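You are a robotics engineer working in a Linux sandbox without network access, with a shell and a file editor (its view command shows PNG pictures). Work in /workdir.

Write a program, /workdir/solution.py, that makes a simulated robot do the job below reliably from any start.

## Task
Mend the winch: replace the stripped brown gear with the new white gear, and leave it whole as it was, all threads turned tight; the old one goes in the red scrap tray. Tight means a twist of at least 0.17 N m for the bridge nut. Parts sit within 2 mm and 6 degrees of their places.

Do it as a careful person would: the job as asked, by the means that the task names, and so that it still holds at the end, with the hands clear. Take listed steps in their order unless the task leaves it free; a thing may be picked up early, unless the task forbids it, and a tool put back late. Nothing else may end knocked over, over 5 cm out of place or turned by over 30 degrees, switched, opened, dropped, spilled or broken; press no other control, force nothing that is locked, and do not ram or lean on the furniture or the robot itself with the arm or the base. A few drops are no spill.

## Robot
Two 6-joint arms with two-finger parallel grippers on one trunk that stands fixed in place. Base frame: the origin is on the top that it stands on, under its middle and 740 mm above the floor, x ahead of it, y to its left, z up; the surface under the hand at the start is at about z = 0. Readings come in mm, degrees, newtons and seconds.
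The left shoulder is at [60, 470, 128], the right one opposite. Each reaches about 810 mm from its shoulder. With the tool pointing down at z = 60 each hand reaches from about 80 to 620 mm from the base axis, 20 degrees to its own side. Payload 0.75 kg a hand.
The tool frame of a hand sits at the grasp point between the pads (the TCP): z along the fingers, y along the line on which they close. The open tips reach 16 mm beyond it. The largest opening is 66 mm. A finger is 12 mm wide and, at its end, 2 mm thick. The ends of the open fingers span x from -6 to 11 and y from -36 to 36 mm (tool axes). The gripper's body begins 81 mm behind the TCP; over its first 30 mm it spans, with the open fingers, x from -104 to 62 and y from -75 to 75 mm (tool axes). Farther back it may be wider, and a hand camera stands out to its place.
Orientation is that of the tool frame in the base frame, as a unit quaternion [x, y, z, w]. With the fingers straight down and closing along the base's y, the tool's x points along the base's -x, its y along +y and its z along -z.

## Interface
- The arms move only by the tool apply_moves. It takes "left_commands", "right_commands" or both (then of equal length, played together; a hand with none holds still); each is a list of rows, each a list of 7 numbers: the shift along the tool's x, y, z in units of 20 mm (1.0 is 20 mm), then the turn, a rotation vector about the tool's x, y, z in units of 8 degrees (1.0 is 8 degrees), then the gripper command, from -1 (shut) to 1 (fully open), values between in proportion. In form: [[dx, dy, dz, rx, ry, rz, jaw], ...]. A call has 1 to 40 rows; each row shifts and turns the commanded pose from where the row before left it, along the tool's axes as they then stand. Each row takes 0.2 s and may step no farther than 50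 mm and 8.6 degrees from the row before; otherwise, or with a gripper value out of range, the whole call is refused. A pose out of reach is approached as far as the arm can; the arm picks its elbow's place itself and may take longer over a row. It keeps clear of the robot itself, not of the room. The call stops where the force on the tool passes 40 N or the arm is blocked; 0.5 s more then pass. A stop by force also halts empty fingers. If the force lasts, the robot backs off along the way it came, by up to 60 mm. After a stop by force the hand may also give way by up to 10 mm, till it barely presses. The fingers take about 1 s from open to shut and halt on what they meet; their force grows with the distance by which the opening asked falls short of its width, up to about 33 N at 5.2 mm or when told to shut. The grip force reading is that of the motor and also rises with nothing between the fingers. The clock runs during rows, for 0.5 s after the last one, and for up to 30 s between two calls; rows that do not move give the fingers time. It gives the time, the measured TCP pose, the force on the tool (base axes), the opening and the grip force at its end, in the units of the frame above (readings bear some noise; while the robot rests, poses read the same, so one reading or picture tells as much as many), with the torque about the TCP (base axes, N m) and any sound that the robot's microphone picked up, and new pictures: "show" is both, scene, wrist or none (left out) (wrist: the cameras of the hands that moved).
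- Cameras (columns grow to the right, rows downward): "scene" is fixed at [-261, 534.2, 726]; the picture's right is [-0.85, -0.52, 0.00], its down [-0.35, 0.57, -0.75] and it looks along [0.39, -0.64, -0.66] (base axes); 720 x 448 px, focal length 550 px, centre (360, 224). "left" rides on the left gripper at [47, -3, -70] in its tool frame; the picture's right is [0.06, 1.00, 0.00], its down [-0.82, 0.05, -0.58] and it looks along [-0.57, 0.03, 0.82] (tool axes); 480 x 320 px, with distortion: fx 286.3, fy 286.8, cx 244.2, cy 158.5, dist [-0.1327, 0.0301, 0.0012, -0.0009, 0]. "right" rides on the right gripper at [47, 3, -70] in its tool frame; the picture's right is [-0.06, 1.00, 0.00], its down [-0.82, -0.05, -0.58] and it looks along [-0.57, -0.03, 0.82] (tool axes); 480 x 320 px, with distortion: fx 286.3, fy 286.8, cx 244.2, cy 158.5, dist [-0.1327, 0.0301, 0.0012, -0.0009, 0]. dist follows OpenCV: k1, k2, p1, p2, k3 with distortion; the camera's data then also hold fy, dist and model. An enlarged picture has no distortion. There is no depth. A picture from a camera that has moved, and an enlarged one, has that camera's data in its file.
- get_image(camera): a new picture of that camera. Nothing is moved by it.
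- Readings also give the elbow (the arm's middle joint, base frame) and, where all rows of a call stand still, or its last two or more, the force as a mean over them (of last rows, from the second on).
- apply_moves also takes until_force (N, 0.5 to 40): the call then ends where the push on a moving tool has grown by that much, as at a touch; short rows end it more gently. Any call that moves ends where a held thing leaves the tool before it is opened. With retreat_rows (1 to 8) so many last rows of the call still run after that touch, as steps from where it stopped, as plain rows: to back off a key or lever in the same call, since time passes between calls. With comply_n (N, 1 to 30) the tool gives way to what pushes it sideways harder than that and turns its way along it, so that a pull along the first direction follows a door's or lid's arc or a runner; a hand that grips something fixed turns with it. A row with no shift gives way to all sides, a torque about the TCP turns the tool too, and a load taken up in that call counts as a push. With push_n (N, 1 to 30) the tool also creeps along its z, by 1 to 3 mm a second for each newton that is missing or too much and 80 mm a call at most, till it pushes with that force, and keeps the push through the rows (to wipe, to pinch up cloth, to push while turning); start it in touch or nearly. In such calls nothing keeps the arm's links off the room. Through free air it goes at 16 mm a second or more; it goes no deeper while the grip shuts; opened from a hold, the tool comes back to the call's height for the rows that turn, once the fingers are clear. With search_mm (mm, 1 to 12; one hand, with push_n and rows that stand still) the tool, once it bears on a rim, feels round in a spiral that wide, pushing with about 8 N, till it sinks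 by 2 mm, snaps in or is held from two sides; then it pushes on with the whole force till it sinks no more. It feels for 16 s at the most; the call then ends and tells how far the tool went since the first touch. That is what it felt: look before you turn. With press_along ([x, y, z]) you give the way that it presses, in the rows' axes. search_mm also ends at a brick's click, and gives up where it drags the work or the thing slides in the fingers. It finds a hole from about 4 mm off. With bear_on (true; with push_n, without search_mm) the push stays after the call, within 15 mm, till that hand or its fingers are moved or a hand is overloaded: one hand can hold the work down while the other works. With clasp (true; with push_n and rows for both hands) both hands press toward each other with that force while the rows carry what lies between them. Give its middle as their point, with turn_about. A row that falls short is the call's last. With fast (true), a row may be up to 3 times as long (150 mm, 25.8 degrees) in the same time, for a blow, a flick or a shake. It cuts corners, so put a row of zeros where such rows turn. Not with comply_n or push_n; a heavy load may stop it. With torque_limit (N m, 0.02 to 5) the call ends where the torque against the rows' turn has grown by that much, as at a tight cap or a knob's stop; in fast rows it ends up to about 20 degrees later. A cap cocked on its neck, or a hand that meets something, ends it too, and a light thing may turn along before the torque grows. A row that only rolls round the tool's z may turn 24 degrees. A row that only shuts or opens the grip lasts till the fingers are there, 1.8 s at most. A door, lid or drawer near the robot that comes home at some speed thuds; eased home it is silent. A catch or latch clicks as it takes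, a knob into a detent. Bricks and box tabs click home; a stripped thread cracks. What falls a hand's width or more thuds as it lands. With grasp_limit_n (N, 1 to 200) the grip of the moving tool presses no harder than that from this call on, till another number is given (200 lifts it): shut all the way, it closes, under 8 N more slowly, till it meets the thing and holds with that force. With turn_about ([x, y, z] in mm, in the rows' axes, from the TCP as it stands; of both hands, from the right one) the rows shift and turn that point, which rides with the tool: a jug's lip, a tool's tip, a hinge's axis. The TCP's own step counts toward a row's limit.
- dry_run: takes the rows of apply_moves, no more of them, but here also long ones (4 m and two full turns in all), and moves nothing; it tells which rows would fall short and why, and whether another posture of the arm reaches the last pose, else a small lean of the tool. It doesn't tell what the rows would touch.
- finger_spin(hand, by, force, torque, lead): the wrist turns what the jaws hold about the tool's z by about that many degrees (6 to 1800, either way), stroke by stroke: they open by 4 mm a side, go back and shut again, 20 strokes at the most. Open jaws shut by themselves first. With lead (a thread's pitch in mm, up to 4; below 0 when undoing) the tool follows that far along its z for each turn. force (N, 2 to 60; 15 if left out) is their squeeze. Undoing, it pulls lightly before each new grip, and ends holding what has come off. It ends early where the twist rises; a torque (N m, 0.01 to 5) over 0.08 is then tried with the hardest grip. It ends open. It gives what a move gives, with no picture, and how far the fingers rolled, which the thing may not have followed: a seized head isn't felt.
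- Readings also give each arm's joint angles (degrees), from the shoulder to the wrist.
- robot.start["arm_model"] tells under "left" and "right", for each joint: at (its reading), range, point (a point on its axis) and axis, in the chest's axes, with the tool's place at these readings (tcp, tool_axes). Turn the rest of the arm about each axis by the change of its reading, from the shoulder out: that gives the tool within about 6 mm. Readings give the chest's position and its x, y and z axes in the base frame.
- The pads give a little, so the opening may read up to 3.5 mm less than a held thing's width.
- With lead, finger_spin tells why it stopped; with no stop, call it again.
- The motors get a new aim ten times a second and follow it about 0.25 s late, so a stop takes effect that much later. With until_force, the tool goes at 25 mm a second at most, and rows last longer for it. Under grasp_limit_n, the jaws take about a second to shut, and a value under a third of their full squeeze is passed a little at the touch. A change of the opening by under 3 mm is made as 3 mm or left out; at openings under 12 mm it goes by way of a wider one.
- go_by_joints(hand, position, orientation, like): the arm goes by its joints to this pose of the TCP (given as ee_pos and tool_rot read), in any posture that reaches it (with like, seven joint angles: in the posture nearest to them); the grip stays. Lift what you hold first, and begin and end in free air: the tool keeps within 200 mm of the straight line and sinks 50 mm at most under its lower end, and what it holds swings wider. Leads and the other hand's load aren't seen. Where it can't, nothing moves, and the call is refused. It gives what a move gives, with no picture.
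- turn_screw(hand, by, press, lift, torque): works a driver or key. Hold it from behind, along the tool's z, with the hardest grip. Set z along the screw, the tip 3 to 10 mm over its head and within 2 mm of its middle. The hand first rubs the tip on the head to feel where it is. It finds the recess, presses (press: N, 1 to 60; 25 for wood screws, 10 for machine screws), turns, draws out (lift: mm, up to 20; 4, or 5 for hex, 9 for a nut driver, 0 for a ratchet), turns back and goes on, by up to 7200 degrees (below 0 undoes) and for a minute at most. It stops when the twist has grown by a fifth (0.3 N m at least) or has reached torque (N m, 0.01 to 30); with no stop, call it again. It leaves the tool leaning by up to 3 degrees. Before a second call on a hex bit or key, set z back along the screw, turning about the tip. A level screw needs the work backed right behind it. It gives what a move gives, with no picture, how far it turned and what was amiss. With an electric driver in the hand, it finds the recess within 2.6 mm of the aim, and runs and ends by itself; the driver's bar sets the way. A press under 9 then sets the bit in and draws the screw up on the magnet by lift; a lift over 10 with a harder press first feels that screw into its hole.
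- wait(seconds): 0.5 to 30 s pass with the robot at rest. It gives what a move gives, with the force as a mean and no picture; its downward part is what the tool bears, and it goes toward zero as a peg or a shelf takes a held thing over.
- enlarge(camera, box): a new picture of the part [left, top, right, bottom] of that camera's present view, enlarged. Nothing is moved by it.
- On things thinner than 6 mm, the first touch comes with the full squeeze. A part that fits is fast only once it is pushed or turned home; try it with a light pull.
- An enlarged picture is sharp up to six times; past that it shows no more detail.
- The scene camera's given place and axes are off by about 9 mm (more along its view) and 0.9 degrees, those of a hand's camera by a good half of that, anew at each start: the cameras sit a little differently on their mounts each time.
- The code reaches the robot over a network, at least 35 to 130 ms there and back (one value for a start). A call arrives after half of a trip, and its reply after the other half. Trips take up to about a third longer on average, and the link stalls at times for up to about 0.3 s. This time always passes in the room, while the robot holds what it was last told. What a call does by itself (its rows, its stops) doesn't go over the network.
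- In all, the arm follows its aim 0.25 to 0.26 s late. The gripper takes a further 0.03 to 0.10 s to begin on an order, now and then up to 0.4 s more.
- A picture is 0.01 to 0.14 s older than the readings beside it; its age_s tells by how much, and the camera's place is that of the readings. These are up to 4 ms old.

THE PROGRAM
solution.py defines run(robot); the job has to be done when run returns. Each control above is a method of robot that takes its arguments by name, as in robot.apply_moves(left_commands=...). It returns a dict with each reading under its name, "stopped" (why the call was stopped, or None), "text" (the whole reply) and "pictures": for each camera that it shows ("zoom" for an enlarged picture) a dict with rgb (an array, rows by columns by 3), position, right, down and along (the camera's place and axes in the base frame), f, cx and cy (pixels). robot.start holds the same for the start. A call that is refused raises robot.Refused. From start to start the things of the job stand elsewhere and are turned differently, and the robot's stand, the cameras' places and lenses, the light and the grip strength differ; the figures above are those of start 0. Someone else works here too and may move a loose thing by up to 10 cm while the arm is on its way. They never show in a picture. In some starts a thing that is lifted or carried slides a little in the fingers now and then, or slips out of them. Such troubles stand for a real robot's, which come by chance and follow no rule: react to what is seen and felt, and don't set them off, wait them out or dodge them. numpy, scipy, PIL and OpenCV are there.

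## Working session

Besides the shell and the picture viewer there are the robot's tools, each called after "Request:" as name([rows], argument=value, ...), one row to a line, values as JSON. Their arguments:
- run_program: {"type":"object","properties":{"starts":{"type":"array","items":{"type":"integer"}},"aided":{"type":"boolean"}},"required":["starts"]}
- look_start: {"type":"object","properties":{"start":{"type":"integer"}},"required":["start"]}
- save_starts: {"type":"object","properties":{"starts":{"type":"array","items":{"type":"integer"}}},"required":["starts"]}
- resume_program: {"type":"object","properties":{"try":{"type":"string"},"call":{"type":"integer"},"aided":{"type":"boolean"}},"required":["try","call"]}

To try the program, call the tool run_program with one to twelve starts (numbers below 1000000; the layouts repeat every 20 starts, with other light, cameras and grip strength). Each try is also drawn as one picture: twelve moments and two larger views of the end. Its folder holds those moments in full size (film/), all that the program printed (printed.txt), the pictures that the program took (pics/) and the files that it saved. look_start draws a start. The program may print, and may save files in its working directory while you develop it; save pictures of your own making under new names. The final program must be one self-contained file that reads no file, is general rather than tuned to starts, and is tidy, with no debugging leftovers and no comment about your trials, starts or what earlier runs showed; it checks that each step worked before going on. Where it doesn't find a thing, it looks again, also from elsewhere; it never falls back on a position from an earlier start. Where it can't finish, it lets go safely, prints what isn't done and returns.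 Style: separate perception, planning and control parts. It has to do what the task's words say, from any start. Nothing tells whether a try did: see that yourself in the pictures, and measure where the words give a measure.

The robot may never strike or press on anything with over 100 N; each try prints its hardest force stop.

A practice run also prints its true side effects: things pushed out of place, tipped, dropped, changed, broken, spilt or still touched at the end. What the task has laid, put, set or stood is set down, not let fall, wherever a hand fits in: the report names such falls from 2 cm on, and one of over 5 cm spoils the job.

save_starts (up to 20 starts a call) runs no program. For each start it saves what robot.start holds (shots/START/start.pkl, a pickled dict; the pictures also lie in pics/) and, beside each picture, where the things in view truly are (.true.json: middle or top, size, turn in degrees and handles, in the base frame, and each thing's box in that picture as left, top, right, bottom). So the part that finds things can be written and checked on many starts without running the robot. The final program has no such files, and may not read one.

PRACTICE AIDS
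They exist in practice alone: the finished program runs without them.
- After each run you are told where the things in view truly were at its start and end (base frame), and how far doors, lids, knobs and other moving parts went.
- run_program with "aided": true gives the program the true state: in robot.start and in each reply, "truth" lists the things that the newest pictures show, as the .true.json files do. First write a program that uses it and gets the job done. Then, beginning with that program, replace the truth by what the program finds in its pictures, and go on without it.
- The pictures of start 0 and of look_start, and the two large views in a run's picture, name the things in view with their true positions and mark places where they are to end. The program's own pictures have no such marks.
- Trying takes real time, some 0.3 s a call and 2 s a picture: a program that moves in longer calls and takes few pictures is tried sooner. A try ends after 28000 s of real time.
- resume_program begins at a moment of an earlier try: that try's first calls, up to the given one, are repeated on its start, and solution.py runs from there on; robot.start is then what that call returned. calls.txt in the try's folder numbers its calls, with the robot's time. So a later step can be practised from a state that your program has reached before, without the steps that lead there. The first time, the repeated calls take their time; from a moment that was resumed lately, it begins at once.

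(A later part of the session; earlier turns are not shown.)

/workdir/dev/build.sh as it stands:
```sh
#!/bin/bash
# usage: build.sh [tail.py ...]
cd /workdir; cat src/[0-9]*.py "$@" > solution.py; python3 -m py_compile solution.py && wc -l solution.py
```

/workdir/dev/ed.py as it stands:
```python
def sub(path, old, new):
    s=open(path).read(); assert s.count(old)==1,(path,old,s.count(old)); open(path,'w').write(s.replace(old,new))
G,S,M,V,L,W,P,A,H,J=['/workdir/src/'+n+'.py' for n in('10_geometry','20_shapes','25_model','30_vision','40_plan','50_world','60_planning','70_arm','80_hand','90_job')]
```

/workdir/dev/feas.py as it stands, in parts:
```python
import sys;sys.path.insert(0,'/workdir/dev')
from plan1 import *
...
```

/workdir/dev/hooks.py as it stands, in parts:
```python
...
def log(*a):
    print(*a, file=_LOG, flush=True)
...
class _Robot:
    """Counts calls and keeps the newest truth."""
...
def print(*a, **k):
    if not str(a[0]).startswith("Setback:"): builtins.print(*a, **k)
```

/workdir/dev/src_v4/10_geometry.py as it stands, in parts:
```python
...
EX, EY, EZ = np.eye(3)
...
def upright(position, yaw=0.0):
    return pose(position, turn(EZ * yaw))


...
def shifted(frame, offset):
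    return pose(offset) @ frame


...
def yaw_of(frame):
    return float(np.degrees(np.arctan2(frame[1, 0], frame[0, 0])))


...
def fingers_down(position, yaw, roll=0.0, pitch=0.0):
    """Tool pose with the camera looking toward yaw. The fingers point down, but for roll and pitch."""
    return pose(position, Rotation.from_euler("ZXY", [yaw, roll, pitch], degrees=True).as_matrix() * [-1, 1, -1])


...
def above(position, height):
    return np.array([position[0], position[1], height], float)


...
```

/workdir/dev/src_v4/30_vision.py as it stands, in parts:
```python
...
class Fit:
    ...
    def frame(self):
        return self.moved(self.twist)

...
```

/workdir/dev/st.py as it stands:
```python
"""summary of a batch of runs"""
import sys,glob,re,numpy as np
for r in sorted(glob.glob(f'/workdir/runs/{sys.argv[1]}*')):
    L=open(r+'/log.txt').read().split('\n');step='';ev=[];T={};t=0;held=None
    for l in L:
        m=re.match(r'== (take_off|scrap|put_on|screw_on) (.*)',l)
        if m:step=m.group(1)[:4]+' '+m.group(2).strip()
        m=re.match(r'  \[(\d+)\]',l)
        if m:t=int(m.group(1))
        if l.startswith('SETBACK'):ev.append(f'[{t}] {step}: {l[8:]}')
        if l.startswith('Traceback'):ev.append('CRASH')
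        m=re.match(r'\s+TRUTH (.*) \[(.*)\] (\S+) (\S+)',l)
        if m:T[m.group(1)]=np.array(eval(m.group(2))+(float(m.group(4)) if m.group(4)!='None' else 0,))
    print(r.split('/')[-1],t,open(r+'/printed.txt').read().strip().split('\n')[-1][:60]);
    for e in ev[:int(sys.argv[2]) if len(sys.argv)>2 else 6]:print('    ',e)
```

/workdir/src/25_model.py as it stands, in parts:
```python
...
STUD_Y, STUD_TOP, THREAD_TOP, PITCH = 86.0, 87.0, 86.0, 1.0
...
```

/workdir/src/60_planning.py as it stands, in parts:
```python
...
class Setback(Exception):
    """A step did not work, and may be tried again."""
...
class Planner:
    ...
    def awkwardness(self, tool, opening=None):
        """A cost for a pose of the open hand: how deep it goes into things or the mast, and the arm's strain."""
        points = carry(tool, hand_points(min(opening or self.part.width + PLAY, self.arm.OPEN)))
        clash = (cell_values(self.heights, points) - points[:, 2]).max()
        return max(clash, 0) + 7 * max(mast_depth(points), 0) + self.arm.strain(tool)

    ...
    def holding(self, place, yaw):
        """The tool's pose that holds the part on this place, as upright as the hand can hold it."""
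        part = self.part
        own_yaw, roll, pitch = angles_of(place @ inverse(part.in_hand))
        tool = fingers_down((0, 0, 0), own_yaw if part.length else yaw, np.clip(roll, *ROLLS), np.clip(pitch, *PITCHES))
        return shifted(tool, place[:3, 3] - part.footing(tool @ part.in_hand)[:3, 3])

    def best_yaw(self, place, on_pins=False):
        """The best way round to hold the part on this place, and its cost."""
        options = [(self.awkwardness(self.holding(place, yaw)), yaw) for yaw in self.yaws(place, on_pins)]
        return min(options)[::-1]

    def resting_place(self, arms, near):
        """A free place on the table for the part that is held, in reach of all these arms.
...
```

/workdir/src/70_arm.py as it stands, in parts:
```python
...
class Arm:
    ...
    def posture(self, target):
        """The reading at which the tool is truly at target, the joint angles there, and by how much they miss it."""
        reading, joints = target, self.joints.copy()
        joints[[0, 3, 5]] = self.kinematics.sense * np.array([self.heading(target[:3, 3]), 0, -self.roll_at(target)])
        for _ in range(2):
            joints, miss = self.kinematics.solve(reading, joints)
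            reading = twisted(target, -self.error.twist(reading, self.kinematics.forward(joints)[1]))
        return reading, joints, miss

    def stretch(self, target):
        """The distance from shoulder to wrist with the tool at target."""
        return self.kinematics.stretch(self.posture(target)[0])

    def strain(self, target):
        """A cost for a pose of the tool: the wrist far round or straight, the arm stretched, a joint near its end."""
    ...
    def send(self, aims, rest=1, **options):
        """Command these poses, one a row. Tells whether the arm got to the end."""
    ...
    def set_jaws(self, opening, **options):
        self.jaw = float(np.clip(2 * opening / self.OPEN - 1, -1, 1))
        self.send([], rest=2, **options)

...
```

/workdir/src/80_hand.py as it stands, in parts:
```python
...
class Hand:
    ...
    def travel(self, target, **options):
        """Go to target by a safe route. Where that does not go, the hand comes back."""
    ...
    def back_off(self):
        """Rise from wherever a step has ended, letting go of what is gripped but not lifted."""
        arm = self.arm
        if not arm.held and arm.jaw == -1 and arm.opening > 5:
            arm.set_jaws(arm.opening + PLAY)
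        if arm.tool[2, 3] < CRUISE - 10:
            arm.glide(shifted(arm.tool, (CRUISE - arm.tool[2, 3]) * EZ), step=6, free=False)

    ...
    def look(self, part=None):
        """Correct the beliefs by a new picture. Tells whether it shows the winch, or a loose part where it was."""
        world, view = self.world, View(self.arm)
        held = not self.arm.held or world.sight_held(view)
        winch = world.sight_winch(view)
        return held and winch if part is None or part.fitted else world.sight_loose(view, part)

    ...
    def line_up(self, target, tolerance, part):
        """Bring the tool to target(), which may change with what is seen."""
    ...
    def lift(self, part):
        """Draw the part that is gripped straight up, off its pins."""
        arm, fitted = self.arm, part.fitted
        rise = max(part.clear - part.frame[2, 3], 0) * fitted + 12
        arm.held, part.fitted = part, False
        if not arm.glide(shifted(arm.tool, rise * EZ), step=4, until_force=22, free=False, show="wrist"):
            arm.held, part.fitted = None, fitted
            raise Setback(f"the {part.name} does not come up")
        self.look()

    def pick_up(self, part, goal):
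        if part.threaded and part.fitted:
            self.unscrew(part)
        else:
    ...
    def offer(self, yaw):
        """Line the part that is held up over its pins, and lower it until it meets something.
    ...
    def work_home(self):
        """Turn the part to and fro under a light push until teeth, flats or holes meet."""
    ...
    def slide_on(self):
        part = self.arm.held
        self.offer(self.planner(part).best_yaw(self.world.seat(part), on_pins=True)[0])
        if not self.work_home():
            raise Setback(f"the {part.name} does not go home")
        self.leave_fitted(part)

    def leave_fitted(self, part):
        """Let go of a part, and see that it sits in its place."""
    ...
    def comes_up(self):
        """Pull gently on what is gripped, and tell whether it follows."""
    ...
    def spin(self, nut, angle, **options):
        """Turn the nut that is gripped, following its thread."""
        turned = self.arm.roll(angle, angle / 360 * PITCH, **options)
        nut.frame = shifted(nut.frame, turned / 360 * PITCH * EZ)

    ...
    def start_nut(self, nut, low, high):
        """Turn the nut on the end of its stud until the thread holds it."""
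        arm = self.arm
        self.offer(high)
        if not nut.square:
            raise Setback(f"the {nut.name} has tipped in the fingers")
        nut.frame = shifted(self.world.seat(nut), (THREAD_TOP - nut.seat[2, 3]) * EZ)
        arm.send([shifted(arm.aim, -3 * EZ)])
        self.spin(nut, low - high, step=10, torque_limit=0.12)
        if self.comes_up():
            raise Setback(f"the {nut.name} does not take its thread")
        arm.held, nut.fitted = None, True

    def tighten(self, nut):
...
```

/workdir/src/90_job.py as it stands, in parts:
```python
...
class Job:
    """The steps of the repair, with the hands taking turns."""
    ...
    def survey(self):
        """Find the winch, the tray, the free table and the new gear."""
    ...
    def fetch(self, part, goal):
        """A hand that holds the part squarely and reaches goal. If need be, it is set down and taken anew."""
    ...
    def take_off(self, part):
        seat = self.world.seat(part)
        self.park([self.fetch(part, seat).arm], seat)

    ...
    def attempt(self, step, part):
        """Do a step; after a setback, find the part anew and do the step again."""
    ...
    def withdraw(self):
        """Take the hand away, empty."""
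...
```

Request:
run_program(starts=[148,149,150,151,152,153,154,155,156,157,158,159], aided=true)

```text
start 148: the program ran to its end; ended at 1036 s after 473 calls; force stops 0; side effects: none; picture: runs/036_start148/film.png
truly, at the start (base frame, mm): white gear middle [351.0, -141.0, 20.0], turned 80.0 degrees; green gear middle [235.0, -100.0, 56.0], turned -90.0 degrees; red gear middle [235.0, -140.0, 72.0], turned -90.0 degrees; bearing bridge middle [235.0, -100.0, 76.0], turned -90.0 degrees; winch drum middle [235.0, -140.0, 92.0], turned -90.0 degrees; bridge nut middle [235.0, -14.0, 87.0], turned -90.0 degrees; bridge nut middle [235.0, -186.0, 87.0], turned -90.0 degrees; stripped brown gear middle [235.0, -60.0, 51.0], turned -90.0 degrees; scrap tray top [231.0, 119.0, 4.0], turned 27.0 degrees; red scrap tray middle [231.0, 119.0, 14.0], turned 27.0 degrees; leaflet middle [510.0, -191.0, 133.0], turned -88.0 degrees
truly, at the end (base frame, mm): white gear middle [235.0, -60.0, 51.0], turned -22.0 degrees; green gear middle [235.0, -100.0, 56.0], turned -89.0 degrees; red gear middle [235.0, -140.0, 72.0], turned -92.0 degrees; bearing bridge middle [235.0, -100.0, 76.0], turned -90.0 degrees; winch drum middle [235.0, -140.0, 92.0], turned -91.0 degrees; bridge nut middle [235.0, -14.0, 88.0], turned 116.0 degrees; bridge nut middle [235.0, -186.0, 88.0], turned -108.0 degrees; stripped brown gear middle [234.0, 114.0, 24.0], turned -85.0 degrees; scrap tray top [231.0, 119.0, 4.0], turned 27.0 degrees; leaflet middle [510.0, -191.0, 133.0], turned -88.0 degrees; red scrap tray middle [231.0, 119.0, 14.0], turned 27.0 degrees
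The winch is mended.

start 149: the program ran to its end; ended at 1145 s after 543 calls; force stops 0; side effects: none; picture: runs/036_start149/film.png
truly, at the start (base frame, mm): white gear middle [302.0, 43.0, 20.0], turned 116.0 degrees; green gear middle [185.0, -50.0, 56.0], turned -90.0 degrees; red gear middle [185.0, -90.0, 72.0], turned -90.0 degrees; bearing bridge middle [185.0, -50.0, 76.0], turned -90.0 degrees; winch drum middle [185.0, -90.0, 92.0], turned -90.0 degrees; bridge nut middle [185.0, 36.0, 87.0], turned -90.0 degrees; bridge nut middle [185.0, -136.0, 87.0], turned -90.0 degrees; stripped brown gear middle [185.0, -10.0, 51.0], turned -90.0 degrees; scrap tray top [96.0, 150.0, 4.0], turned 48.0 degrees; leaflet middle [470.0, -25.0, 133.0], turned -92.0 degrees; red scrap tray middle [96.0, 150.0, 14.0], turned 48.0 degrees
truly, at the end (base frame, mm): white gear middle [185.0, -10.0, 51.0], turned -139.0 degrees; green gear middle [185.0, -50.0, 56.0], turned -88.0 degrees; red gear middle [185.0, -90.0, 72.0], turned -73.0 degrees; bearing bridge middle [185.0, -50.0, 76.0], turned -90.0 degrees; winch drum middle [185.0, -90.0, 92.0], turned -73.0 degrees; bridge nut middle [185.0, 36.0, 88.0], turned 143.0 degrees; bridge nut middle [185.0, -136.0, 88.0], turned 124.0 degrees; stripped brown gear middle [101.0, 153.0, 24.0], turned -83.0 degrees; scrap tray top [96.0, 150.0, 4.0], turned 48.0 degrees; red scrap tray middle [96.0, 150.0, 14.0], turned 48.0 degrees
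The winch is mended.

start 150: the program ran to its end; ended at 995 s after 471 calls; force stops 0; side effects: none; picture: runs/036_start150/film.png
truly, at the start (base frame, mm): white gear middle [141.0, -173.0, 20.0], turned 2.0 degrees; green gear middle [285.0, -100.0, 56.0], turned -90.0 degrees; red gear middle [285.0, -140.0, 72.0], turned -90.0 degrees; bearing bridge middle [285.0, -100.0, 76.0], turned -90.0 degrees; winch drum middle [285.0, -140.0, 92.0], turned -90.0 degrees; bridge nut middle [285.0, -14.0, 87.0], turned -90.0 degrees; bridge nut middle [285.0, -186.0, 87.0], turned -90.0 degrees; stripped brown gear middle [285.0, -60.0, 51.0], turned -90.0 degrees; scrap tray top [357.0, 138.0, 4.0], turned -77.0 degrees; red scrap tray middle [357.0, 138.0, 14.0], turned -77.0 degrees; leaflet middle [594.0, -33.0, 133.0], turned -86.0 degrees
truly, at the end (base frame, mm): white gear middle [285.0, -60.0, 51.0], turned 22.0 degrees; green gear middle [285.0, -100.0, 56.0], turned -90.0 degrees; red gear middle [285.0, -140.0, 72.0], turned -91.0 degrees; bearing bridge middle [285.0, -100.0, 76.0], turned -90.0 degrees; winch drum middle [285.0, -140.0, 92.0], turned -90.0 degrees; bridge nut middle [285.0, -14.0, 88.0], turned 115.0 degrees; bridge nut middle [285.0, -186.0, 88.0], turned 138.0 degrees; stripped brown gear middle [359.0, 137.0, 24.0], turned -69.0 degrees; scrap tray top [357.0, 138.0, 4.0], turned -77.0 degrees; red scrap tray middle [357.0, 138.0, 14.0], turned -77.0 degrees
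The winch is mended.

start 151: the program ran to its end; ended at 1162 s after 540 calls; force stops 0; side effects: none; picture: runs/036_start151/film.png
truly, at the start (base frame, mm): white gear middle [203.0, -284.0, 20.0], turned -102.0 degrees; green gear middle [235.0, -100.0, 56.0], turned -90.0 degrees; red gear middle [235.0, -140.0, 72.0], turned -90.0 degrees; bearing bridge middle [235.0, -100.0, 76.0], turned -90.0 degrees; winch drum middle [235.0, -140.0, 92.0], turned -90.0 degrees; bridge nut middle [235.0, -14.0, 87.0], turned -90.0 degrees; bridge nut middle [235.0, -186.0, 87.0], turned -90.0 degrees; stripped brown gear middle [235.0, -60.0, 51.0], turned -90.0 degrees; scrap tray top [196.0, 200.0, 4.0], turned -117.0 degrees; red scrap tray middle [196.0, 200.0, 14.0], turned -117.0 degrees; leaflet middle [533.0, -46.0, 133.0], turned -85.0 degrees
truly, at the end (base frame, mm): white gear middle [235.0, -60.0, 51.0], turned -76.0 degrees; green gear middle [235.0, -100.0, 56.0], turned -93.0 degrees; red gear middle [235.0, -140.0, 72.0], turned -90.0 degrees; bearing bridge middle [235.0, -100.0, 76.0], turned -90.0 degrees; winch drum middle [235.0, -140.0, 92.0], turned -90.0 degrees; bridge nut middle [235.0, -14.0, 88.0], turned 119.0 degrees; bridge nut middle [235.0, -186.0, 88.0], turned -95.0 degrees; stripped brown gear middle [199.0, 196.0, 24.0], turned -89.0 degrees; scrap tray top [197.0, 200.0, 4.0], turned -117.0 degrees; red scrap tray middle [197.0, 200.0, 14.0], turned -117.0 degrees
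The winch is mended.

start 152: the program ran to its end; ended at 1020 s after 489 calls; force stops 0; side effects: none; picture: runs/036_start152/film.png
truly, at the start (base frame, mm): white gear middle [265.0, -256.0, 20.0], turned 117.0 degrees; green gear middle [185.0, -100.0, 56.0], turned -90.0 degrees; red gear middle [185.0, -140.0, 72.0], turned -90.0 degrees; bearing bridge middle [185.0, -100.0, 76.0], turned -90.0 degrees; winch drum middle [185.0, -140.0, 92.0], turned -90.0 degrees; bridge nut middle [185.0, -14.0, 87.0], turned -90.0 degrees; bridge nut middle [185.0, -186.0, 87.0], turned -90.0 degrees; stripped brown gear middle [185.0, -60.0, 51.0], turned -90.0 degrees; scrap tray top [208.0, 156.0, 4.0], turned -66.0 degrees; leaflet middle [486.0, -111.0, 133.0], turned -89.0 degrees
truly, at the end (base frame, mm): white gear middle [185.0, -60.0, 51.0], turned 153.0 degrees; green gear middle [185.0, -100.0, 56.0], turned -82.0 degrees; red gear middle [185.0, -140.0, 72.0], turned -95.0 degrees; bearing bridge middle [185.0, -100.0, 76.0], turned -90.0 degrees; winch drum middle [185.0, -140.0, 92.0], turned -91.0 degrees; bridge nut middle [185.0, -14.0, 88.0], turned 141.0 degrees; bridge nut middle [185.0, -186.0, 87.0], turned 119.0 degrees; stripped brown gear middle [212.0, 151.0, 24.0], turned -85.0 degrees; scrap tray top [208.0, 156.0, 4.0], turned -66.0 degrees; red scrap tray middle [208.0, 156.0, 14.0], turned -66.0 degrees; leaflet middle [486.0, -111.0, 133.0], turned -89.0 degrees
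The winch is mended.

start 153: the program ran to its end; ended at 1293 s after 601 calls; force stops 1, the hardest at 40 N; side effects: none; picture: runs/036_start153/film.png
truly, at the start (base frame, mm): white gear middle [452.0, -165.0, 20.0], turned -132.0 degrees; green gear middle [335.0, -50.0, 56.0], turned -90.0 degrees; red gear middle [335.0, -90.0, 72.0], turned -90.0 degrees; bearing bridge middle [335.0, -50.0, 76.0], turned -90.0 degrees; winch drum middle [335.0, -90.0, 92.0], turned -90.0 degrees; bridge nut middle [335.0, 36.0, 87.0], turned -90.0 degrees; bridge nut middle [335.0, -136.0, 87.0], turned -90.0 degrees; stripped brown gear middle [335.0, -10.0, 51.0], turned -90.0 degrees; scrap tray top [366.0, 213.0, 4.0], turned -54.0 degrees; red scrap tray middle [366.0, 213.0, 14.0], turned -54.0 degrees; leaflet middle [652.0, -124.0, 133.0], turned -91.0 degrees
truly, at the end (base frame, mm): white gear middle [335.0, -10.0, 51.0], turned -93.0 degrees; green gear middle [335.0, -50.0, 56.0], turned -90.0 degrees; red gear middle [335.0, -90.0, 72.0], turned -71.0 degrees; bearing bridge middle [335.0, -50.0, 76.0], turned -90.0 degrees; winch drum middle [335.0, -90.0, 92.0], turned -71.0 degrees; bridge nut middle [335.0, 36.0, 88.0], turned 129.0 degrees; bridge nut middle [335.0, -136.0, 88.0], turned 110.0 degrees; stripped brown gear middle [367.0, 214.0, 24.0], turned -81.0 degrees; scrap tray top [366.0, 213.0, 4.0], turned -54.0 degrees; red scrap tray middle [366.0, 213.0, 14.0], turned -54.0 degrees
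The winch is mended.

start 154: the program ran to its end; ended at 1042 s after 496 calls; force stops 0; side effects: none; picture: runs/036_start154/film.png
truly, at the start (base frame, mm): white gear middle [271.0, -280.0, 20.0], turned -133.0 degrees; green gear middle [285.0, -50.0, 56.0], turned -90.0 degrees; red gear middle [285.0, -90.0, 72.0], turned -90.0 degrees; bearing bridge middle [285.0, -50.0, 76.0], turned -90.0 degrees; winch drum middle [285.0, -90.0, 92.0], turned -90.0 degrees; bridge nut middle [285.0, 36.0, 87.0], turned -90.0 degrees; bridge nut middle [285.0, -136.0, 87.0], turned -90.0 degrees; stripped brown gear middle [285.0, -10.0, 51.0], turned -90.0 degrees; scrap tray top [348.0, 245.0, 4.0], turned -61.0 degrees; red scrap tray middle [348.0, 245.0, 14.0], turned -61.0 degrees; leaflet middle [575.0, -54.0, 133.0], turned -95.0 degrees
truly, at the end (base frame, mm): white gear middle [285.0, -10.0, 51.0], turned -87.0 degrees; green gear middle [285.0, -50.0, 56.0], turned -90.0 degrees; red gear middle [285.0, -90.0, 72.0], turned -91.0 degrees; bearing bridge middle [285.0, -51.0, 76.0], turned -90.0 degrees; winch drum middle [285.0, -90.0, 92.0], turned -91.0 degrees; bridge nut middle [285.0, 36.0, 88.0], turned 108.0 degrees; bridge nut middle [285.0, -136.0, 88.0], turned -96.0 degrees; stripped brown gear middle [348.0, 243.0, 24.0], turned -36.0 degrees; scrap tray top [348.0, 245.0, 4.0], turned -61.0 degrees; red scrap tray middle [348.0, 245.0, 14.0], turned -61.0 degrees
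The winch is mended.

start 155: the program ran to its end; ended at 1068 s after 502 calls; force stops 0; side effects: none; picture: runs/036_start155/film.png
truly, at the start (base frame, mm): white gear middle [182.0, -267.0, 20.0], turned -52.0 degrees; green gear middle [135.0, -50.0, 56.0], turned -90.0 degrees; red gear middle [135.0, -90.0, 72.0], turned -90.0 degrees; bearing bridge middle [135.0, -50.0, 76.0], turned -90.0 degrees; winch drum middle [135.0, -90.0, 92.0], turned -90.0 degrees; bridge nut middle [135.0, 36.0, 87.0], turned -90.0 degrees; bridge nut middle [135.0, -136.0, 87.0], turned -90.0 degrees; stripped brown gear middle [135.0, -10.0, 51.0], turned -90.0 degrees; scrap tray top [158.0, 204.0, 4.0], turned -89.0 degrees; leaflet middle [446.0, 28.0, 133.0], turned -92.0 degrees; red scrap tray middle [158.0, 204.0, 14.0], turned -89.0 degrees
truly, at the end (base frame, mm): white gear middle [135.0, -10.0, 51.0], turned -22.0 degrees; green gear middle [135.0, -50.0, 56.0], turned -90.0 degrees; red gear middle [135.0, -90.0, 72.0], turned -90.0 degrees; bearing bridge middle [135.0, -50.0, 76.0], turned -90.0 degrees; winch drum middle [135.0, -90.0, 92.0], turned -90.0 degrees; bridge nut middle [135.0, 36.0, 88.0], turned 121.0 degrees; bridge nut middle [135.0, -136.0, 88.0], turned 118.0 degrees; stripped brown gear middle [162.0, 200.0, 24.0], turned -68.0 degrees; scrap tray top [158.0, 204.0, 4.0], turned -89.0 degrees; red scrap tray middle [158.0, 204.0, 14.0], turned -89.0 degrees
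The winch is mended.

start 156: the program ran to its end; ended at 1049 s after 476 calls; force stops 0; side effects: none; picture: runs/036_start156/film.png
truly, at the start (base frame, mm): white gear middle [110.0, -223.0, 20.0], turned 72.0 degrees; green gear middle [135.0, -50.0, 56.0], turned -90.0 degrees; red gear middle [135.0, -90.0, 72.0], turned -90.0 degrees; bearing bridge middle [135.0, -50.0, 76.0], turned -90.0 degrees; winch drum middle [135.0, -90.0, 92.0], turned -90.0 degrees; bridge nut middle [135.0, 36.0, 87.0], turned -90.0 degrees; bridge nut middle [135.0, -136.0, 87.0], turned -90.0 degrees; stripped brown gear middle [135.0, -10.0, 51.0], turned -90.0 degrees; scrap tray top [169.0, 261.0, 4.0], turned -92.0 degrees; leaflet middle [436.0, -109.0, 133.0], turned -94.0 degrees; red scrap tray middle [169.0, 261.0, 14.0], turned -92.0 degrees
truly, at the end (base frame, mm): white gear middle [135.0, -10.0, 51.0], turned 90.0 degrees; green gear middle [135.0, -50.0, 56.0], turned -90.0 degrees; red gear middle [135.0, -90.0, 72.0], turned -90.0 degrees; bearing bridge middle [135.0, -51.0, 76.0], turned -90.0 degrees; winch drum middle [135.0, -90.0, 92.0], turned -90.0 degrees; bridge nut middle [135.0, 36.0, 88.0], turned 119.0 degrees; bridge nut middle [135.0, -136.0, 88.0], turned 121.0 degrees; stripped brown gear middle [169.0, 260.0, 24.0], turned -61.0 degrees; scrap tray top [169.0, 261.0, 4.0], turned -92.0 degrees; red scrap tray middle [169.0, 261.0, 14.0], turned -92.0 degrees; leaflet middle [436.0, -109.0, 133.0], turned -94.0 degrees
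The winch is mended.

start 157: the program ran to its end; ended at 1098 s after 537 calls; force stops 0; side effects: none; picture: runs/036_start157/film.png
truly, at the start (base frame, mm): white gear middle [266.0, -226.0, 20.0], turned -58.0 degrees; green gear middle [235.0, -50.0, 56.0], turned -90.0 degrees; red gear middle [235.0, -90.0, 72.0], turned -90.0 degrees; bearing bridge middle [235.0, -50.0, 76.0], turned -90.0 degrees; winch drum middle [235.0, -90.0, 92.0], turned -90.0 degrees; bridge nut middle [235.0, 36.0, 87.0], turned -90.0 degrees; bridge nut middle [235.0, -136.0, 87.0], turned -90.0 degrees; stripped brown gear middle [235.0, -10.0, 51.0], turned -90.0 degrees; scrap tray top [218.0, 261.0, 4.0], turned -76.0 degrees; leaflet middle [541.0, -100.0, 133.0], turned -95.0 degrees; red scrap tray middle [218.0, 261.0, 14.0], turned -76.0 degrees
truly, at the end (base frame, mm): white gear middle [235.0, -10.0, 51.0], turned -22.0 degrees; green gear middle [235.0, -50.0, 56.0], turned -90.0 degrees; red gear middle [235.0, -90.0, 72.0], turned -91.0 degrees; bearing bridge middle [235.0, -50.0, 76.0], turned -90.0 degrees; winch drum middle [235.0, -90.0, 92.0], turned -90.0 degrees; bridge nut middle [235.0, 36.0, 88.0], turned 146.0 degrees; bridge nut middle [235.0, -136.0, 88.0], turned 107.0 degrees; stripped brown gear middle [218.0, 260.0, 24.0], turned -53.0 degrees; scrap tray top [218.0, 261.0, 4.0], turned -76.0 degrees; red scrap tray middle [218.0, 261.0, 14.0], turned -76.0 degrees
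The winch is mended.

start 158: the program ran to its end; ended at 1026 s after 466 calls; force stops 0; side effects: none; picture: runs/036_start158/film.png
truly, at the start (base frame, mm): white gear middle [350.0, -294.0, 20.0], turned -92.0 degrees; green gear middle [235.0, -50.0, 56.0], turned -90.0 degrees; red gear middle [235.0, -90.0, 72.0], turned -90.0 degrees; bearing bridge middle [235.0, -50.0, 76.0], turned -90.0 degrees; winch drum middle [235.0, -90.0, 92.0], turned -90.0 degrees; bridge nut middle [235.0, 36.0, 87.0], turned -90.0 degrees; bridge nut middle [235.0, -136.0, 87.0], turned -90.0 degrees; stripped brown gear middle [235.0, -10.0, 51.0], turned -90.0 degrees; scrap tray top [246.0, 280.0, 4.0], turned -111.0 degrees; leaflet middle [519.0, -33.0, 133.0], turned -85.0 degrees; red scrap tray middle [246.0, 280.0, 14.0], turned -111.0 degrees
truly, at the end (base frame, mm): white gear middle [235.0, -10.0, 51.0], turned 10.0 degrees; green gear middle [235.0, -50.0, 56.0], turned -89.0 degrees; red gear middle [235.0, -90.0, 72.0], turned -91.0 degrees; bearing bridge middle [235.0, -50.0, 76.0], turned -90.0 degrees; winch drum middle [235.0, -90.0, 92.0], turned -92.0 degrees; bridge nut middle [235.0, 36.0, 88.0], turned 151.0 degrees; bridge nut middle [235.0, -136.0, 88.0], turned 118.0 degrees; stripped brown gear middle [248.0, 281.0, 24.0], turned -44.0 degrees; scrap tray top [246.0, 280.0, 4.0], turned -111.0 degrees; red scrap tray middle [246.0, 280.0, 14.0], turned -111.0 degrees
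The winch is mended.

start 159: the program ran to its end; ended at 1255 s after 570 calls; force stops 0; side effects: none; picture: runs/036_start159/film.png
truly, at the start (base frame, mm): white gear middle [371.0, -199.0, 20.0], turned 101.0 degrees; green gear middle [235.0, 0.0, 56.0], turned -90.0 degrees; red gear middle [235.0, -40.0, 72.0], turned -90.0 degrees; bearing bridge middle [235.0, 0.0, 76.0], turned -90.0 degrees; winch drum middle [235.0, -40.0, 92.0], turned -90.0 degrees; bridge nut middle [235.0, 86.0, 87.0], turned -90.0 degrees; bridge nut middle [235.0, -86.0, 87.0], turned -90.0 degrees; stripped brown gear middle [235.0, 40.0, 51.0], turned -90.0 degrees; scrap tray top [227.0, 298.0, 4.0], turned -99.0 degrees; red scrap tray middle [227.0, 298.0, 14.0], turned -99.0 degrees; leaflet middle [554.0, 16.0, 133.0], turned -89.0 degrees
truly, at the end (base frame, mm): white gear middle [235.0, 40.0, 51.0], turned 87.0 degrees; green gear middle [235.0, 0.0, 56.0], turned -90.0 degrees; red gear middle [235.0, -40.0, 72.0], turned -91.0 degrees; bearing bridge middle [235.0, 0.0, 76.0], turned -90.0 degrees; winch drum middle [235.0, -40.0, 92.0], turned -91.0 degrees; bridge nut middle [235.0, 86.0, 88.0], turned 123.0 degrees; bridge nut middle [235.0, -86.0, 88.0], turned 123.0 degrees; stripped brown gear middle [226.0, 300.0, 24.0], turned -43.0 degrees; scrap tray top [227.0, 298.0, 4.0], turned -99.0 degrees; red scrap tray middle [227.0, 298.0, 14.0], turned -99.0 degrees
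The winch is mended.
```

```bash
cd /workdir; python3 dev/st.py 036 | grep -v "^036.*mended.$" | sed 's/the //g'; f=runs/036_start153/log.txt; grep -n -B3 -A1 "40 N\|passes\|blocked" $f | grep -v "fit#\|TRUTH" | sed -E 's/ +/ /g' | cut -c1-260 | head -8; grep -h "   tight" runs/036*/log.txt | awk '{printf "%s %s %.2f; ", $2,$3,$5}'
```

```text
     [398] take red gear: red gear slipped out of fingers
     [430] take red gear: red gear slipped out of fingers
     [589] put_ white gear: white gear slipped out of fingers
     [474] scra brown gear: brown gear is not seen where it should be
     [558] scra brown gear: brown gear is not seen where it should be
     [591] put_ white gear: white gear does not go home
     [708] put_ red gear: red gear is not seen where it should be
     [752] put_ red gear: fingers do not close on red gear
     [582] put_ red gear: red gear slipped out of fingers
     [662] put_ bridge: bridge does not go home
     [558] put_ white gear: white gear does not go home
     [616] put_ white gear: white gear does not go home
     [652] put_ white gear: white gear is not seen where it should be
1352: [931] l tool [336.5 33.1 105.6] tilt [ 1. -0.3] yaw 62.2 lag [-3.2 -0.5 16.1 0.4 -0.7 -0.3] F [ 1. -1.2 -0.6] M [-0.12 -0.43 0.06] w 23.2 33.2 stopped in row 4 (left hand): the force on the tool passed its limit at 40 N (the readings are from after the s
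--
1356- gap 5.3 [-0.2 -0.1] 0.6
1358: [932] l tool [336.5 32.9 105.6] tilt [ 1.1 -0.3] yaw 62.2 lag [0. 0. 3. 0. 0. 0.] F [ 3.4 -6.8 4.5] M [ 0.11 -0.38 0.06] w 23.2 33.3 stops so far: 1, the hardest at 40 N
1360: [938] l tool [337.8 34.1 105.3] tilt [0.8 0.2] yaw -177.5 lag [-0.5 -0.3 2.9 -0.2 -0.1 0.1] F [-2.8 2.9 -0.2] M [ 0.08 -0.11 0.12] w 23.2 33.2 stops so far: 1, the hardest at 40 N
1361: [939] l tool [337.8 34.1 105.5] tilt [1.1 0.5] yaw -177.5 lag [ -0.5 -0.3 -10.9 0.1 0.2 0.1] F [ -6.5 9.8 -17.9] M [-0.5 -0.3 0.09] w 23.2 33.4 stops so far: 1, the hardest at 40 N
1362: [940] l tool [337.8 33.9 105.3] tilt [1.1 0.5] yaw -177.5 lag [-0.5 -0.5 2.9 0.1 0.2 0.1] F [ 7.4 -12.6 4.9] M [0.21 0.09 0.05] w 23.2 32.7 stops so far: 1, the hardest at 40 N
1363: [942] l tool [338. 33.6 103.8] tilt [0.9 0.2] yaw -177.5 lag [-0.3 -0.8 1.4 -0.1 -0.1 0.1] F [ 6. -11.2 2. ] M [0.06 0.07 0.06] w 48.1 0.0 stops so far: 1, the hardest at 40 N
True 79.93 0.11; True 79.92 0.10; True 79.98 0.11; True 79.96 0.12; True 79.95 0.12; True 79.96 0.13; True 79.93 0.11; True 79.96 0.11; True 79.99 0.10; True 79.95 0.10; True 79.98 0.10; True 79.88 0.13; True 79.93 0.10; True 79.96 0.10; True 79.93 0.14; True 79.91 0.12; True 79.93 0.11; True 79.93 0.13; True 79.98 0.10; True 79.93 0.15; True 79.99 0.11; True 79.96 0.09; True 79.9 0.11; True 79.96 0.09; 
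```

```bash
cd /workdir; f=runs/036_start153/log.txt; sed -n 1340,1352p $f | grep -v "fit#" | sed -E 's/ +/ /g; s/tilt.*lag/lag/' | cut -c1-250; grep -c "passed its limit" runs/03[1-6]*/log.txt | grep -v ":0"; python3 dev/st.py 036 | grep -B1 "   " | grep -o "^036_start[0-9]*" | paste -sd' '
```

```text
 TRUTH bridge nut0 [337.0, 36.0, 101.0] 138.0 1
 [927] l tool [338.1 33.2 112.3] lag [-3.4 -0.5 5.1 -0.5 -0.5 0.2] F [ 0.4 -2.7 4. ] M [0.07 0.15 0.09] w 23.2 33.1 
 TRUTH bridge nut0 [336.0, 36.0, 99.0] 137.0 1
 [929] l tool [337.4 33.1 111. ] lag [-3.6 -0.9 4.2 -0. -0.7 -0.1] F [-2.4 3.5 1.3] M [-0.09 -0.02 0.1 ] w 23.2 32.8 
 TRUTH bridge nut0 [335.0, 36.0, 94.0] 138.0 0
 [931] l tool [336.5 33.1 105.6] lag [-3.2 -0.5 16.1 0.4 -0.7 -0.3] F [ 1. -1.2 -0.6] M [-0.12 -0.43 0.06] w 23.2 33.2 stopped in row 4 (left hand): the force on the tool passed its limit at 40 N (the readings are from after the stop); the commanded 
runs/031_start126/log.txt:9
runs/036_start153/log.txt:1
036_start149 036_start151 036_start153 036_start154 036_start157 036_start159
```

```bash
cd /workdir; for s in 153 159 157; do f=runs/036_start$s/log.txt; grep -B14 "SETBACK.*go home" $f | grep -E "gap|SETBACK|TRUTH" | sed -E 's/ +/ /g' | cut -c1-80 | paste -sd'|' | cut -c1-700; done; echo; for r in runs/036*; do grep -E "^   gap|== (put_on|screw_on)" $r/log.txt | awk '/==/{printf "| %s:", substr($3,1,2); next}{printf " %s",$2}'; echo; done
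```

```text
 TRUTH white gear [335.0, -10.0, 101.0] -94.0 0| TRUTH white gear [336.0, -10.0, 99.0] -94.0 0| gap 47.8 [0.9 0.1] 0.3| gap 47.8 [0.9 0.1] 0.3|SETBACK the white gear does not go home
 TRUTH white gear [236.0, 40.0, 102.0] 114.0 1| TRUTH white gear [237.0, 41.0, 99.0] 114.0 1| gap 47.4 [1.7 0.9] 0.3| gap 47.4 [1.7 0.9] 0.3|SETBACK the white gear does not go home| TRUTH white gear [236.0, 41.0, 99.0] 113.0 1| gap 47.9 [0.4 0.6] 0.1| gap 47.9 [0.4 0.6] 0.1|SETBACK the white gear does not go home
 gap 6.1 [-0.3 0.5] 4.0|SETBACK the bridge does not go home

| wh: -0.1 -0.1| gr: -0.4 -0.4| re: 0.1 0.1| br: 6.7 1.1| ne: 6.0| fa: 5.4| dr: -0.6 -0.6
| wh:| wh: 44.3 1.1| gr: 8.1 0.4| re: 0.1 0.1| br: 6.9 0.6| ne: 5.6| fa: 6.0| dr: 9.4 -0.8
| wh: -0.2 -0.2| gr: -0.5 -0.5| re: 0.1 0.1| br: 0.9 0.9| ne: 5.6| fa: 6.3| dr: -0.3 -0.3
| wh: 9.2 0.2| gr: 4.5 -0.1| re: -0.1 -0.1| br: 1.3 1.3| ne: 5.4| fa: 5.4| dr: -0.6 -0.6
| wh: 0.1 0.1| gr: -0.6 -0.6| re: 4.4 0.2| br: 8.4 1.5| ne: 5.8| fa: 5.5| dr: -1.0 -1.0
| wh: 47.8 47.8| wh: 34.1 -0.5| gr: 0.3 0.3| re:| re:| re: 9.0 0.0| br: 15.4 0.8| ne: 5.3| fa: 5.2| dr: 8.9 -0.2
| wh: 5.5 0.1| gr: -0.4 -0.4| re:| re: -0.0 -0.0| br: 0.6 0.6| ne: 5.6| fa: 7.8| dr: -0.2 -0.2
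| wh: -0.6 -0.6| gr: -0.5 -0.5| re: 0.2 0.2| br: 7.3 0.7| ne: 5.1| fa: 5.2| dr: -1.0 -1.0
| wh: 7.2 0.2| gr: -0.4 -0.4| re: -0.1 -0.1| br: 1.1 1.1| ne: 4.9| fa: 6.0| dr: -0.3 -0.3
| wh: 0.0 0.0| gr: -0.4 -0.4| re: 0.5 0.5| br: 7.3 6.1| br: 7.6 0.6| ne: 4.9| fa: 5.8| dr: -0.6 -0.6
| wh: 20.7 0.7| gr: -0.6 -0.6| re: -0.1 -0.1| br: 0.7 0.7| ne: 4.9| fa: 6.2| dr: -0.1 -0.1
| wh: 47.4 47.4| wh: 47.9 47.9| wh:| wh: 44.3 -0.0| gr: -0.8 -0.8| re: -0.2 -0.2| br: 15.2 1.2| ne: 4.9| fa: 4.8| dr: -0.7 -0.7
```

```bash
cd /workdir; python3 - <<'E'
import sys;sys.path.insert(0,'/workdir/dev')
from ed import *
sub(H,'''        self.offer(self.planner(part).best_yaw(self.world.seat(part), on_pins=True)[0])
        if not self.work_home():
            raise Setback(f"the {part.name} does not go home")
        self.leave_fitted(part)
''','''        yaw = self.planner(part).best_yaw(self.world.seat(part), on_pins=True)[0]
        for _ in range(3):
            self.offer(yaw)
            if self.work_home():
                return self.leave_fitted(part)
            self.back_off()
        raise Setback(f"the {part.name} does not go home")
''')
sub(H,'''        self.offer(high)
        if not nut.square:
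            raise Setback(f"the {nut.name} has tipped in the fingers")
        nut.frame = shifted(self.world.seat(nut), (THREAD_TOP - nut.seat[2, 3]) * EZ)
        arm.send([shifted(arm.aim, -3 * EZ)])
        self.spin(nut, low - high, step=10, torque_limit=0.12)
        if self.comes_up():
            raise Setback(f"the {nut.name} does not take its thread")
        arm.held, nut.fitted = None, True
''','''        for _ in range(2):
            self.offer(high)
            nut.frame = shifted(self.world.seat(nut), (THREAD_TOP - nut.seat[2, 3]) * EZ)
            arm.send([shifted(arm.aim, -3 * EZ)])
            self.spin(nut, low - high, step=10, torque_limit=0.12)
            if not self.comes_up():
                arm.held, nut.fitted = None, True
                return
        raise Setback(f"the {nut.name} does not take its thread")
''')
sub(H,'''        self.look()
        self.line_up(lambda: planner.holding(over, yaw), 0.5, part)
''','''        self.look()
        self.line_up(lambda: planner.holding(over, yaw), 0.5, part)
        if part.threaded and not part.square:
            raise Setback(f"the {part.name} has tipped in the fingers")
''')
E
for s in 149 154; do grep -B3 -A12 "SETBACK.*slipped" runs/036_start$s/log.txt | grep -E "tool|fallen|SETB" | sed -E 's/ +/ /g; s/tilt.*//' | paste -sd'|' | cut -c1-600; grep fallen runs/036_start$s/log.txt | sed -E 's/ +/ /g' | paste -sd'|'; done
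cat > dev/t_tort.py <<'E'


# ---------------------------------------------------------------- test: drop parts again and again
_RNG = np.random.default_rng()
_PLAN = [("drum", 1), ("far nut", 0), ("near nut", 1), ("bridge", 2), ("red gear", 2), ("green gear", 2), ("brown gear", 0), ("white gear", 2)]
_TILTED = 0.15
def _drop(job, part):
    seat = job.world.seat(part); hand = job.fetch(part, seat); arm = hand.arm
    planner = hand.planner(part); place = planner.resting_place([arm], seat); yaw = planner.best_yaw(place)[0]
    p = seat[:3, 3] + _RNG.uniform(0.1, 0.9) * (place[:3, 3] - seat[:3, 3])
    lean = (_RNG.uniform(-20, 20), _RNG.uniform(-30, 30)) if not part.length and _RNG.uniform() < _TILTED else (0, _RNG.uniform(-4, 4))
    tool = fingers_down(above(p, 148), yaw, *lean)
    if planner.awkwardness(tool) > 20: tool = fingers_down(above(p, 150), yaw); lean = 0
    hand.travel(tool)
    log("DROP off", part.name, p, np.array(lean))
    arm.set_jaws(66); arm.held = None; arm.robot.wait(seconds=2); arm.robot.get_image(camera="scene")
    part.frame = upright(above(p, 0), yaw_of(arm.tool @ part.in_hand))
def run(robot):
    job = Job(_Robot(robot))
    try:
        job.survey()
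        for name, count in _PLAN:
            part = job.world.parts[name]
            if part.fitted: job.attempt(job.scrap if name == "brown gear" else job.take_off, part)
            for k in range(count):
                first = [True]
                def drop(part):
                    if first: _drop(job, part); first.clear(); raise Setback("slipped out")
                    job.take_off(part)
                job.attempt(drop, part)
                log("RESULT", name, [(t["centre"], t.get("tilt")) for t in job.arms[0].robot.truth.values() if np.linalg.norm(t["centre"][:2] - part.frame[:2, 3]) < 30])
    except Setback as s:
        print("FAILED", s)
    except Exception as e:
        import traceback; log(traceback.format_exc()); print("CRASH", repr(e)[:100])
    job.withdraw()
Job.TRIES = 8
E
dev/build.sh dev/hooks.py dev/t_tort.py
```

```text
 [398] r tool [ 232.3 -236.2 149.7] |SETBACK the red gear slipped out of the fingers| [400] r tool [ 209.4 -267.8 150.4] | [430] r tool [ 263.1 -337.1 78.4] |SETBACK the red gear slipped out of the fingers| [433] r tool [ 264.5 -336.1 151.7] | [435] r tool [ 229.9 -358.8 151.1] | [589] l tool [299.4 33.1 147.8] |SETBACK the white gear slipped out of the fingers| [594] l tool [285.8 70.2 152.6] 
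 fallen white gear 3 1.12 [307. 38. 1.4] [ 0. -0. 100.] 0.3| fallen red gear 3 1.17 [ 244.3 -207.6 -2.3] [ -0. -1. 100.] 0.4| fallen red gear 3 1.16 [ 241.1 -375.9 -3.5] [ 0. -0. 100.] 0.3| fallen white gear 3 1.16 [305. 63.1 1.7] [ 0. -1. 100.] 0.6
 [582] r tool [161.4 -74.7 140.9] |SETBACK the red gear slipped out of the fingers| [584] r tool [ 153.9 -113.7 152.2] 
 fallen white gear 3 1.12 [ 267.4 -280. -2.7] [ -0. 1. 100.] 0.5| fallen red gear 3 1.2 [166.1 -76.7 -1.8] [ -0. 0. 100.] 0.2
2117 solution.py
```

Request:
run_program(starts=[160,161,162,163,164,165], aided=true)

```text
start 160: the program ran to its end; ended at 978 s after 392 calls; force stops 0; side effects: winch nut1 on the floor; winch last is still touched; picture: runs/037_start160/film.png
truly, at the start (base frame, mm): white gear middle [149.0, -236.0, 20.0], turned 168.0 degrees; green gear middle [135.0, -50.0, 56.0], turned -90.0 degrees; red gear middle [135.0, -90.0, 72.0], turned -90.0 degrees; bearing bridge middle [135.0, -50.0, 76.0], turned -90.0 degrees; winch drum middle [135.0, -90.0, 92.0], turned -90.0 degrees; bridge nut middle [135.0, 36.0, 87.0], turned -90.0 degrees; bridge nut middle [135.0, -136.0, 87.0], turned -90.0 degrees; stripped brown gear middle [135.0, -10.0, 51.0], turned -90.0 degrees; scrap tray top [186.0, 271.0, 4.0], turned -67.0 degrees; leaflet middle [425.0, -14.0, 133.0], turned -87.0 degrees; red scrap tray middle [186.0, 271.0, 14.0], turned -67.0 degrees
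truly, at the end (base frame, mm): white gear middle [149.0, -236.0, 20.0], turned 168.0 degrees; green gear middle [135.0, -50.0, 56.0], turned -91.0 degrees; red gear middle [90.0, -33.0, 199.0], turned -48.0 degrees; bearing bridge middle [277.0, -345.0, 4.0], turned -90.0 degrees; winch drum middle [25.0, -223.0, 11.0], turned -93.0 degrees; bridge nut middle [102.0, 170.0, 8.0], turned 159.0 degrees; stripped brown gear middle [135.0, -10.0, 51.0], turned -90.0 degrees; scrap tray top [186.0, 271.0, 4.0], turned -67.0 degrees; red scrap tray middle [186.0, 271.0, 14.0], turned -67.0 degrees; leaflet middle [431.0, -16.0, 133.0], turned -86.0 degrees
FAILED the step with the red gear does not work

start 161: the program ran to its end; ended at 3438 s after 659 calls; force stops 0; side effects: none; picture: runs/037_start161/film.png
truly, at the start (base frame, mm): white gear middle [150.0, -312.0, 20.0], turned -54.0 degrees; green gear middle [185.0, -100.0, 56.0], turned -90.0 degrees; red gear middle [185.0, -140.0, 72.0], turned -90.0 degrees; bearing bridge middle [185.0, -100.0, 76.0], turned -90.0 degrees; winch drum middle [185.0, -140.0, 92.0], turned -90.0 degrees; bridge nut middle [185.0, -14.0, 87.0], turned -90.0 degrees; bridge nut middle [185.0, -186.0, 87.0], turned -90.0 degrees; stripped brown gear middle [185.0, -60.0, 51.0], turned -90.0 degrees; scrap tray top [360.0, 175.0, 4.0], turned -55.0 degrees; leaflet middle [453.0, -182.0, 133.0], turned -80.0 degrees; red scrap tray middle [360.0, 175.0, 14.0], turned -55.0 degrees
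truly, at the end (base frame, mm): white gear middle [150.0, -312.0, 20.0], turned -54.0 degrees; green gear middle [185.0, -100.0, 56.0], turned -90.0 degrees; red gear middle [185.0, -140.0, 72.0], turned -89.0 degrees; bearing bridge middle [87.0, -134.0, 15.0], turned 114.0 degrees; bridge nut middle [42.0, -202.0, 13.0], turned -172.0 degrees; bridge nut middle [238.0, -316.0, 8.0], turned -4.0 degrees; stripped brown gear middle [185.0, -60.0, 51.0], turned -90.0 degrees; scrap tray top [360.0, 175.0, 4.0], turned -55.0 degrees; leaflet middle [462.0, -249.0, 133.0], turned -77.0 degrees; red scrap tray middle [360.0, 175.0, 14.0], turned -55.0 degrees
FAILED the step with the bridge does not work

start 162: the program ran to its end; ended at 522 s after 226 calls; force stops 1, the hardest at 40 N; side effects: none; picture: runs/037_start162/film.png
truly, at the start (base frame, mm): white gear middle [277.0, -171.0, 20.0], turned 58.0 degrees; green gear middle [185.0, 0.0, 56.0], turned -90.0 degrees; red gear middle [185.0, -40.0, 72.0], turned -90.0 degrees; bearing bridge middle [185.0, 0.0, 76.0], turned -90.0 degrees; winch drum middle [185.0, -40.0, 92.0], turned -90.0 degrees; bridge nut middle [185.0, 86.0, 87.0], turned -90.0 degrees; bridge nut middle [185.0, -86.0, 87.0], turned -90.0 degrees; stripped brown gear middle [185.0, 40.0, 51.0], turned -90.0 degrees; scrap tray top [175.0, 242.0, 4.0], turned -110.0 degrees; leaflet middle [482.0, -37.0, 133.0], turned -85.0 degrees; red scrap tray middle [175.0, 242.0, 14.0], turned -110.0 degrees
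truly, at the end (base frame, mm): white gear middle [277.0, -171.0, 20.0], turned 58.0 degrees; green gear middle [185.0, 0.0, 56.0], turned -90.0 degrees; red gear middle [185.0, -40.0, 72.0], turned -90.0 degrees; bearing bridge middle [185.0, 0.0, 76.0], turned -90.0 degrees; winch drum middle [127.0, -214.0, 11.0], turned -139.0 degrees; bridge nut middle [106.0, 175.0, 13.0], turned -32.0 degrees; bridge nut middle [194.0, -228.0, 8.0], turned 16.0 degrees; stripped brown gear middle [185.0, 40.0, 51.0], turned -90.0 degrees; leaflet middle [482.0, -37.0, 133.0], turned -85.0 degrees; red scrap tray middle [175.0, 242.0, 14.0], turned -110.0 degrees
FAILED the step with the near nut does not work

start 163: the program ran to its end; ended at 1668 s after 681 calls; force stops 0; side effects: none; picture: runs/037_start163/film.png
truly, at the start (base frame, mm): white gear middle [265.0, -263.0, 20.0], turned 177.0 degrees; green gear middle [235.0, -50.0, 56.0], turned -90.0 degrees; red gear middle [235.0, -90.0, 72.0], turned -90.0 degrees; bearing bridge middle [235.0, -50.0, 76.0], turned -90.0 degrees; winch drum middle [235.0, -90.0, 92.0], turned -90.0 degrees; bridge nut middle [235.0, 36.0, 87.0], turned -90.0 degrees; bridge nut middle [235.0, -136.0, 87.0], turned -90.0 degrees; stripped brown gear middle [235.0, -10.0, 51.0], turned -90.0 degrees; scrap tray top [293.0, 222.0, 4.0], turned -90.0 degrees; leaflet middle [461.0, -85.0, 133.0], turned -83.0 degrees; red scrap tray middle [293.0, 222.0, 14.0], turned -90.0 degrees
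truly, at the end (base frame, mm): white gear middle [304.0, -464.0, 20.0], turned -21.0 degrees; green gear middle [283.0, -377.0, 15.0], turned 106.0 degrees; red gear middle [113.0, -104.0, 21.0], turned -72.0 degrees; bearing bridge middle [61.0, -233.0, 4.0], turned -60.0 degrees; winch drum middle [139.0, -257.0, 11.0], turned -97.0 degrees; bridge nut middle [178.0, 165.0, 8.0], turned -127.0 degrees; bridge nut middle [213.0, -174.0, 12.0], turned 85.0 degrees; stripped brown gear middle [296.0, 219.0, 24.0], turned -44.0 degrees; scrap tray top [293.0, 222.0, 4.0], turned -90.0 degrees; red scrap tray middle [293.0, 222.0, 14.0], turned -90.0 degrees

start 164: the program ran to its end; ended at 1820 s after 734 calls; force stops 0; side effects: winch nut0 on the floor; picture: runs/037_start164/film.png
truly, at the start (base frame, mm): white gear middle [348.0, -349.0, 20.0], turned 82.0 degrees; green gear middle [285.0, -100.0, 56.0], turned -90.0 degrees; red gear middle [285.0, -140.0, 72.0], turned -90.0 degrees; bearing bridge middle [285.0, -100.0, 76.0], turned -90.0 degrees; winch drum middle [285.0, -140.0, 92.0], turned -90.0 degrees; bridge nut middle [285.0, -14.0, 87.0], turned -90.0 degrees; bridge nut middle [285.0, -186.0, 87.0], turned -90.0 degrees; stripped brown gear middle [285.0, -60.0, 51.0], turned -90.0 degrees; scrap tray top [299.0, 144.0, 4.0], turned -87.0 degrees; leaflet middle [584.0, -159.0, 133.0], turned -83.0 degrees
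truly, at the end (base frame, mm):

start 165: the program ran to its end; ended at 1501 s after 483 calls; force stops 0; side effects: none; picture: runs/037_start165/film.png
truly, at the start (base frame, mm): white gear middle [441.0, -161.0, 20.0], turned -76.0 degrees; green gear middle [335.0, -50.0, 56.0], turned -90.0 degrees; red gear middle [335.0, -90.0, 72.0], turned -90.0 degrees; bearing bridge middle [335.0, -50.0, 76.0], turned -90.0 degrees; winch drum middle [335.0, -90.0, 92.0], turned -90.0 degrees; bridge nut middle [335.0, 36.0, 87.0], turned -90.0 degrees; bridge nut middle [335.0, -136.0, 87.0], turned -90.0 degrees; stripped brown gear middle [335.0, -10.0, 51.0], turned -90.0 degrees; scrap tray top [396.0, 258.0, 4.0], turned -88.0 degrees; red scrap tray middle [396.0, 258.0, 14.0], turned -88.0 degrees; leaflet middle [625.0, -43.0, 133.0], turned -94.0 degrees
truly, at the end (base frame, mm): white gear middle [442.0, -161.0, 20.0], turned -75.0 degrees; green gear middle [335.0, -50.0, 56.0], turned -90.0 degrees; red gear middle [335.0, -90.0, 72.0], turned -90.0 degrees; bearing bridge middle [335.0, -50.0, 76.0], turned -90.0 degrees; winch drum middle [227.0, -213.0, 11.0], turned 160.0 degrees; bridge nut middle [498.0, 15.0, 13.0], turned -11.0 degrees; bridge nut middle [273.0, -264.0, 8.0], turned -89.0 degrees; stripped brown gear middle [335.0, -10.0, 51.0], turned -90.0 degrees; scrap tray top [396.0, 258.0, 4.0], turned -88.0 degrees; red scrap tray middle [396.0, 258.0, 14.0], turned -88.0 degrees
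FAILED the step with the near nut does not work
```

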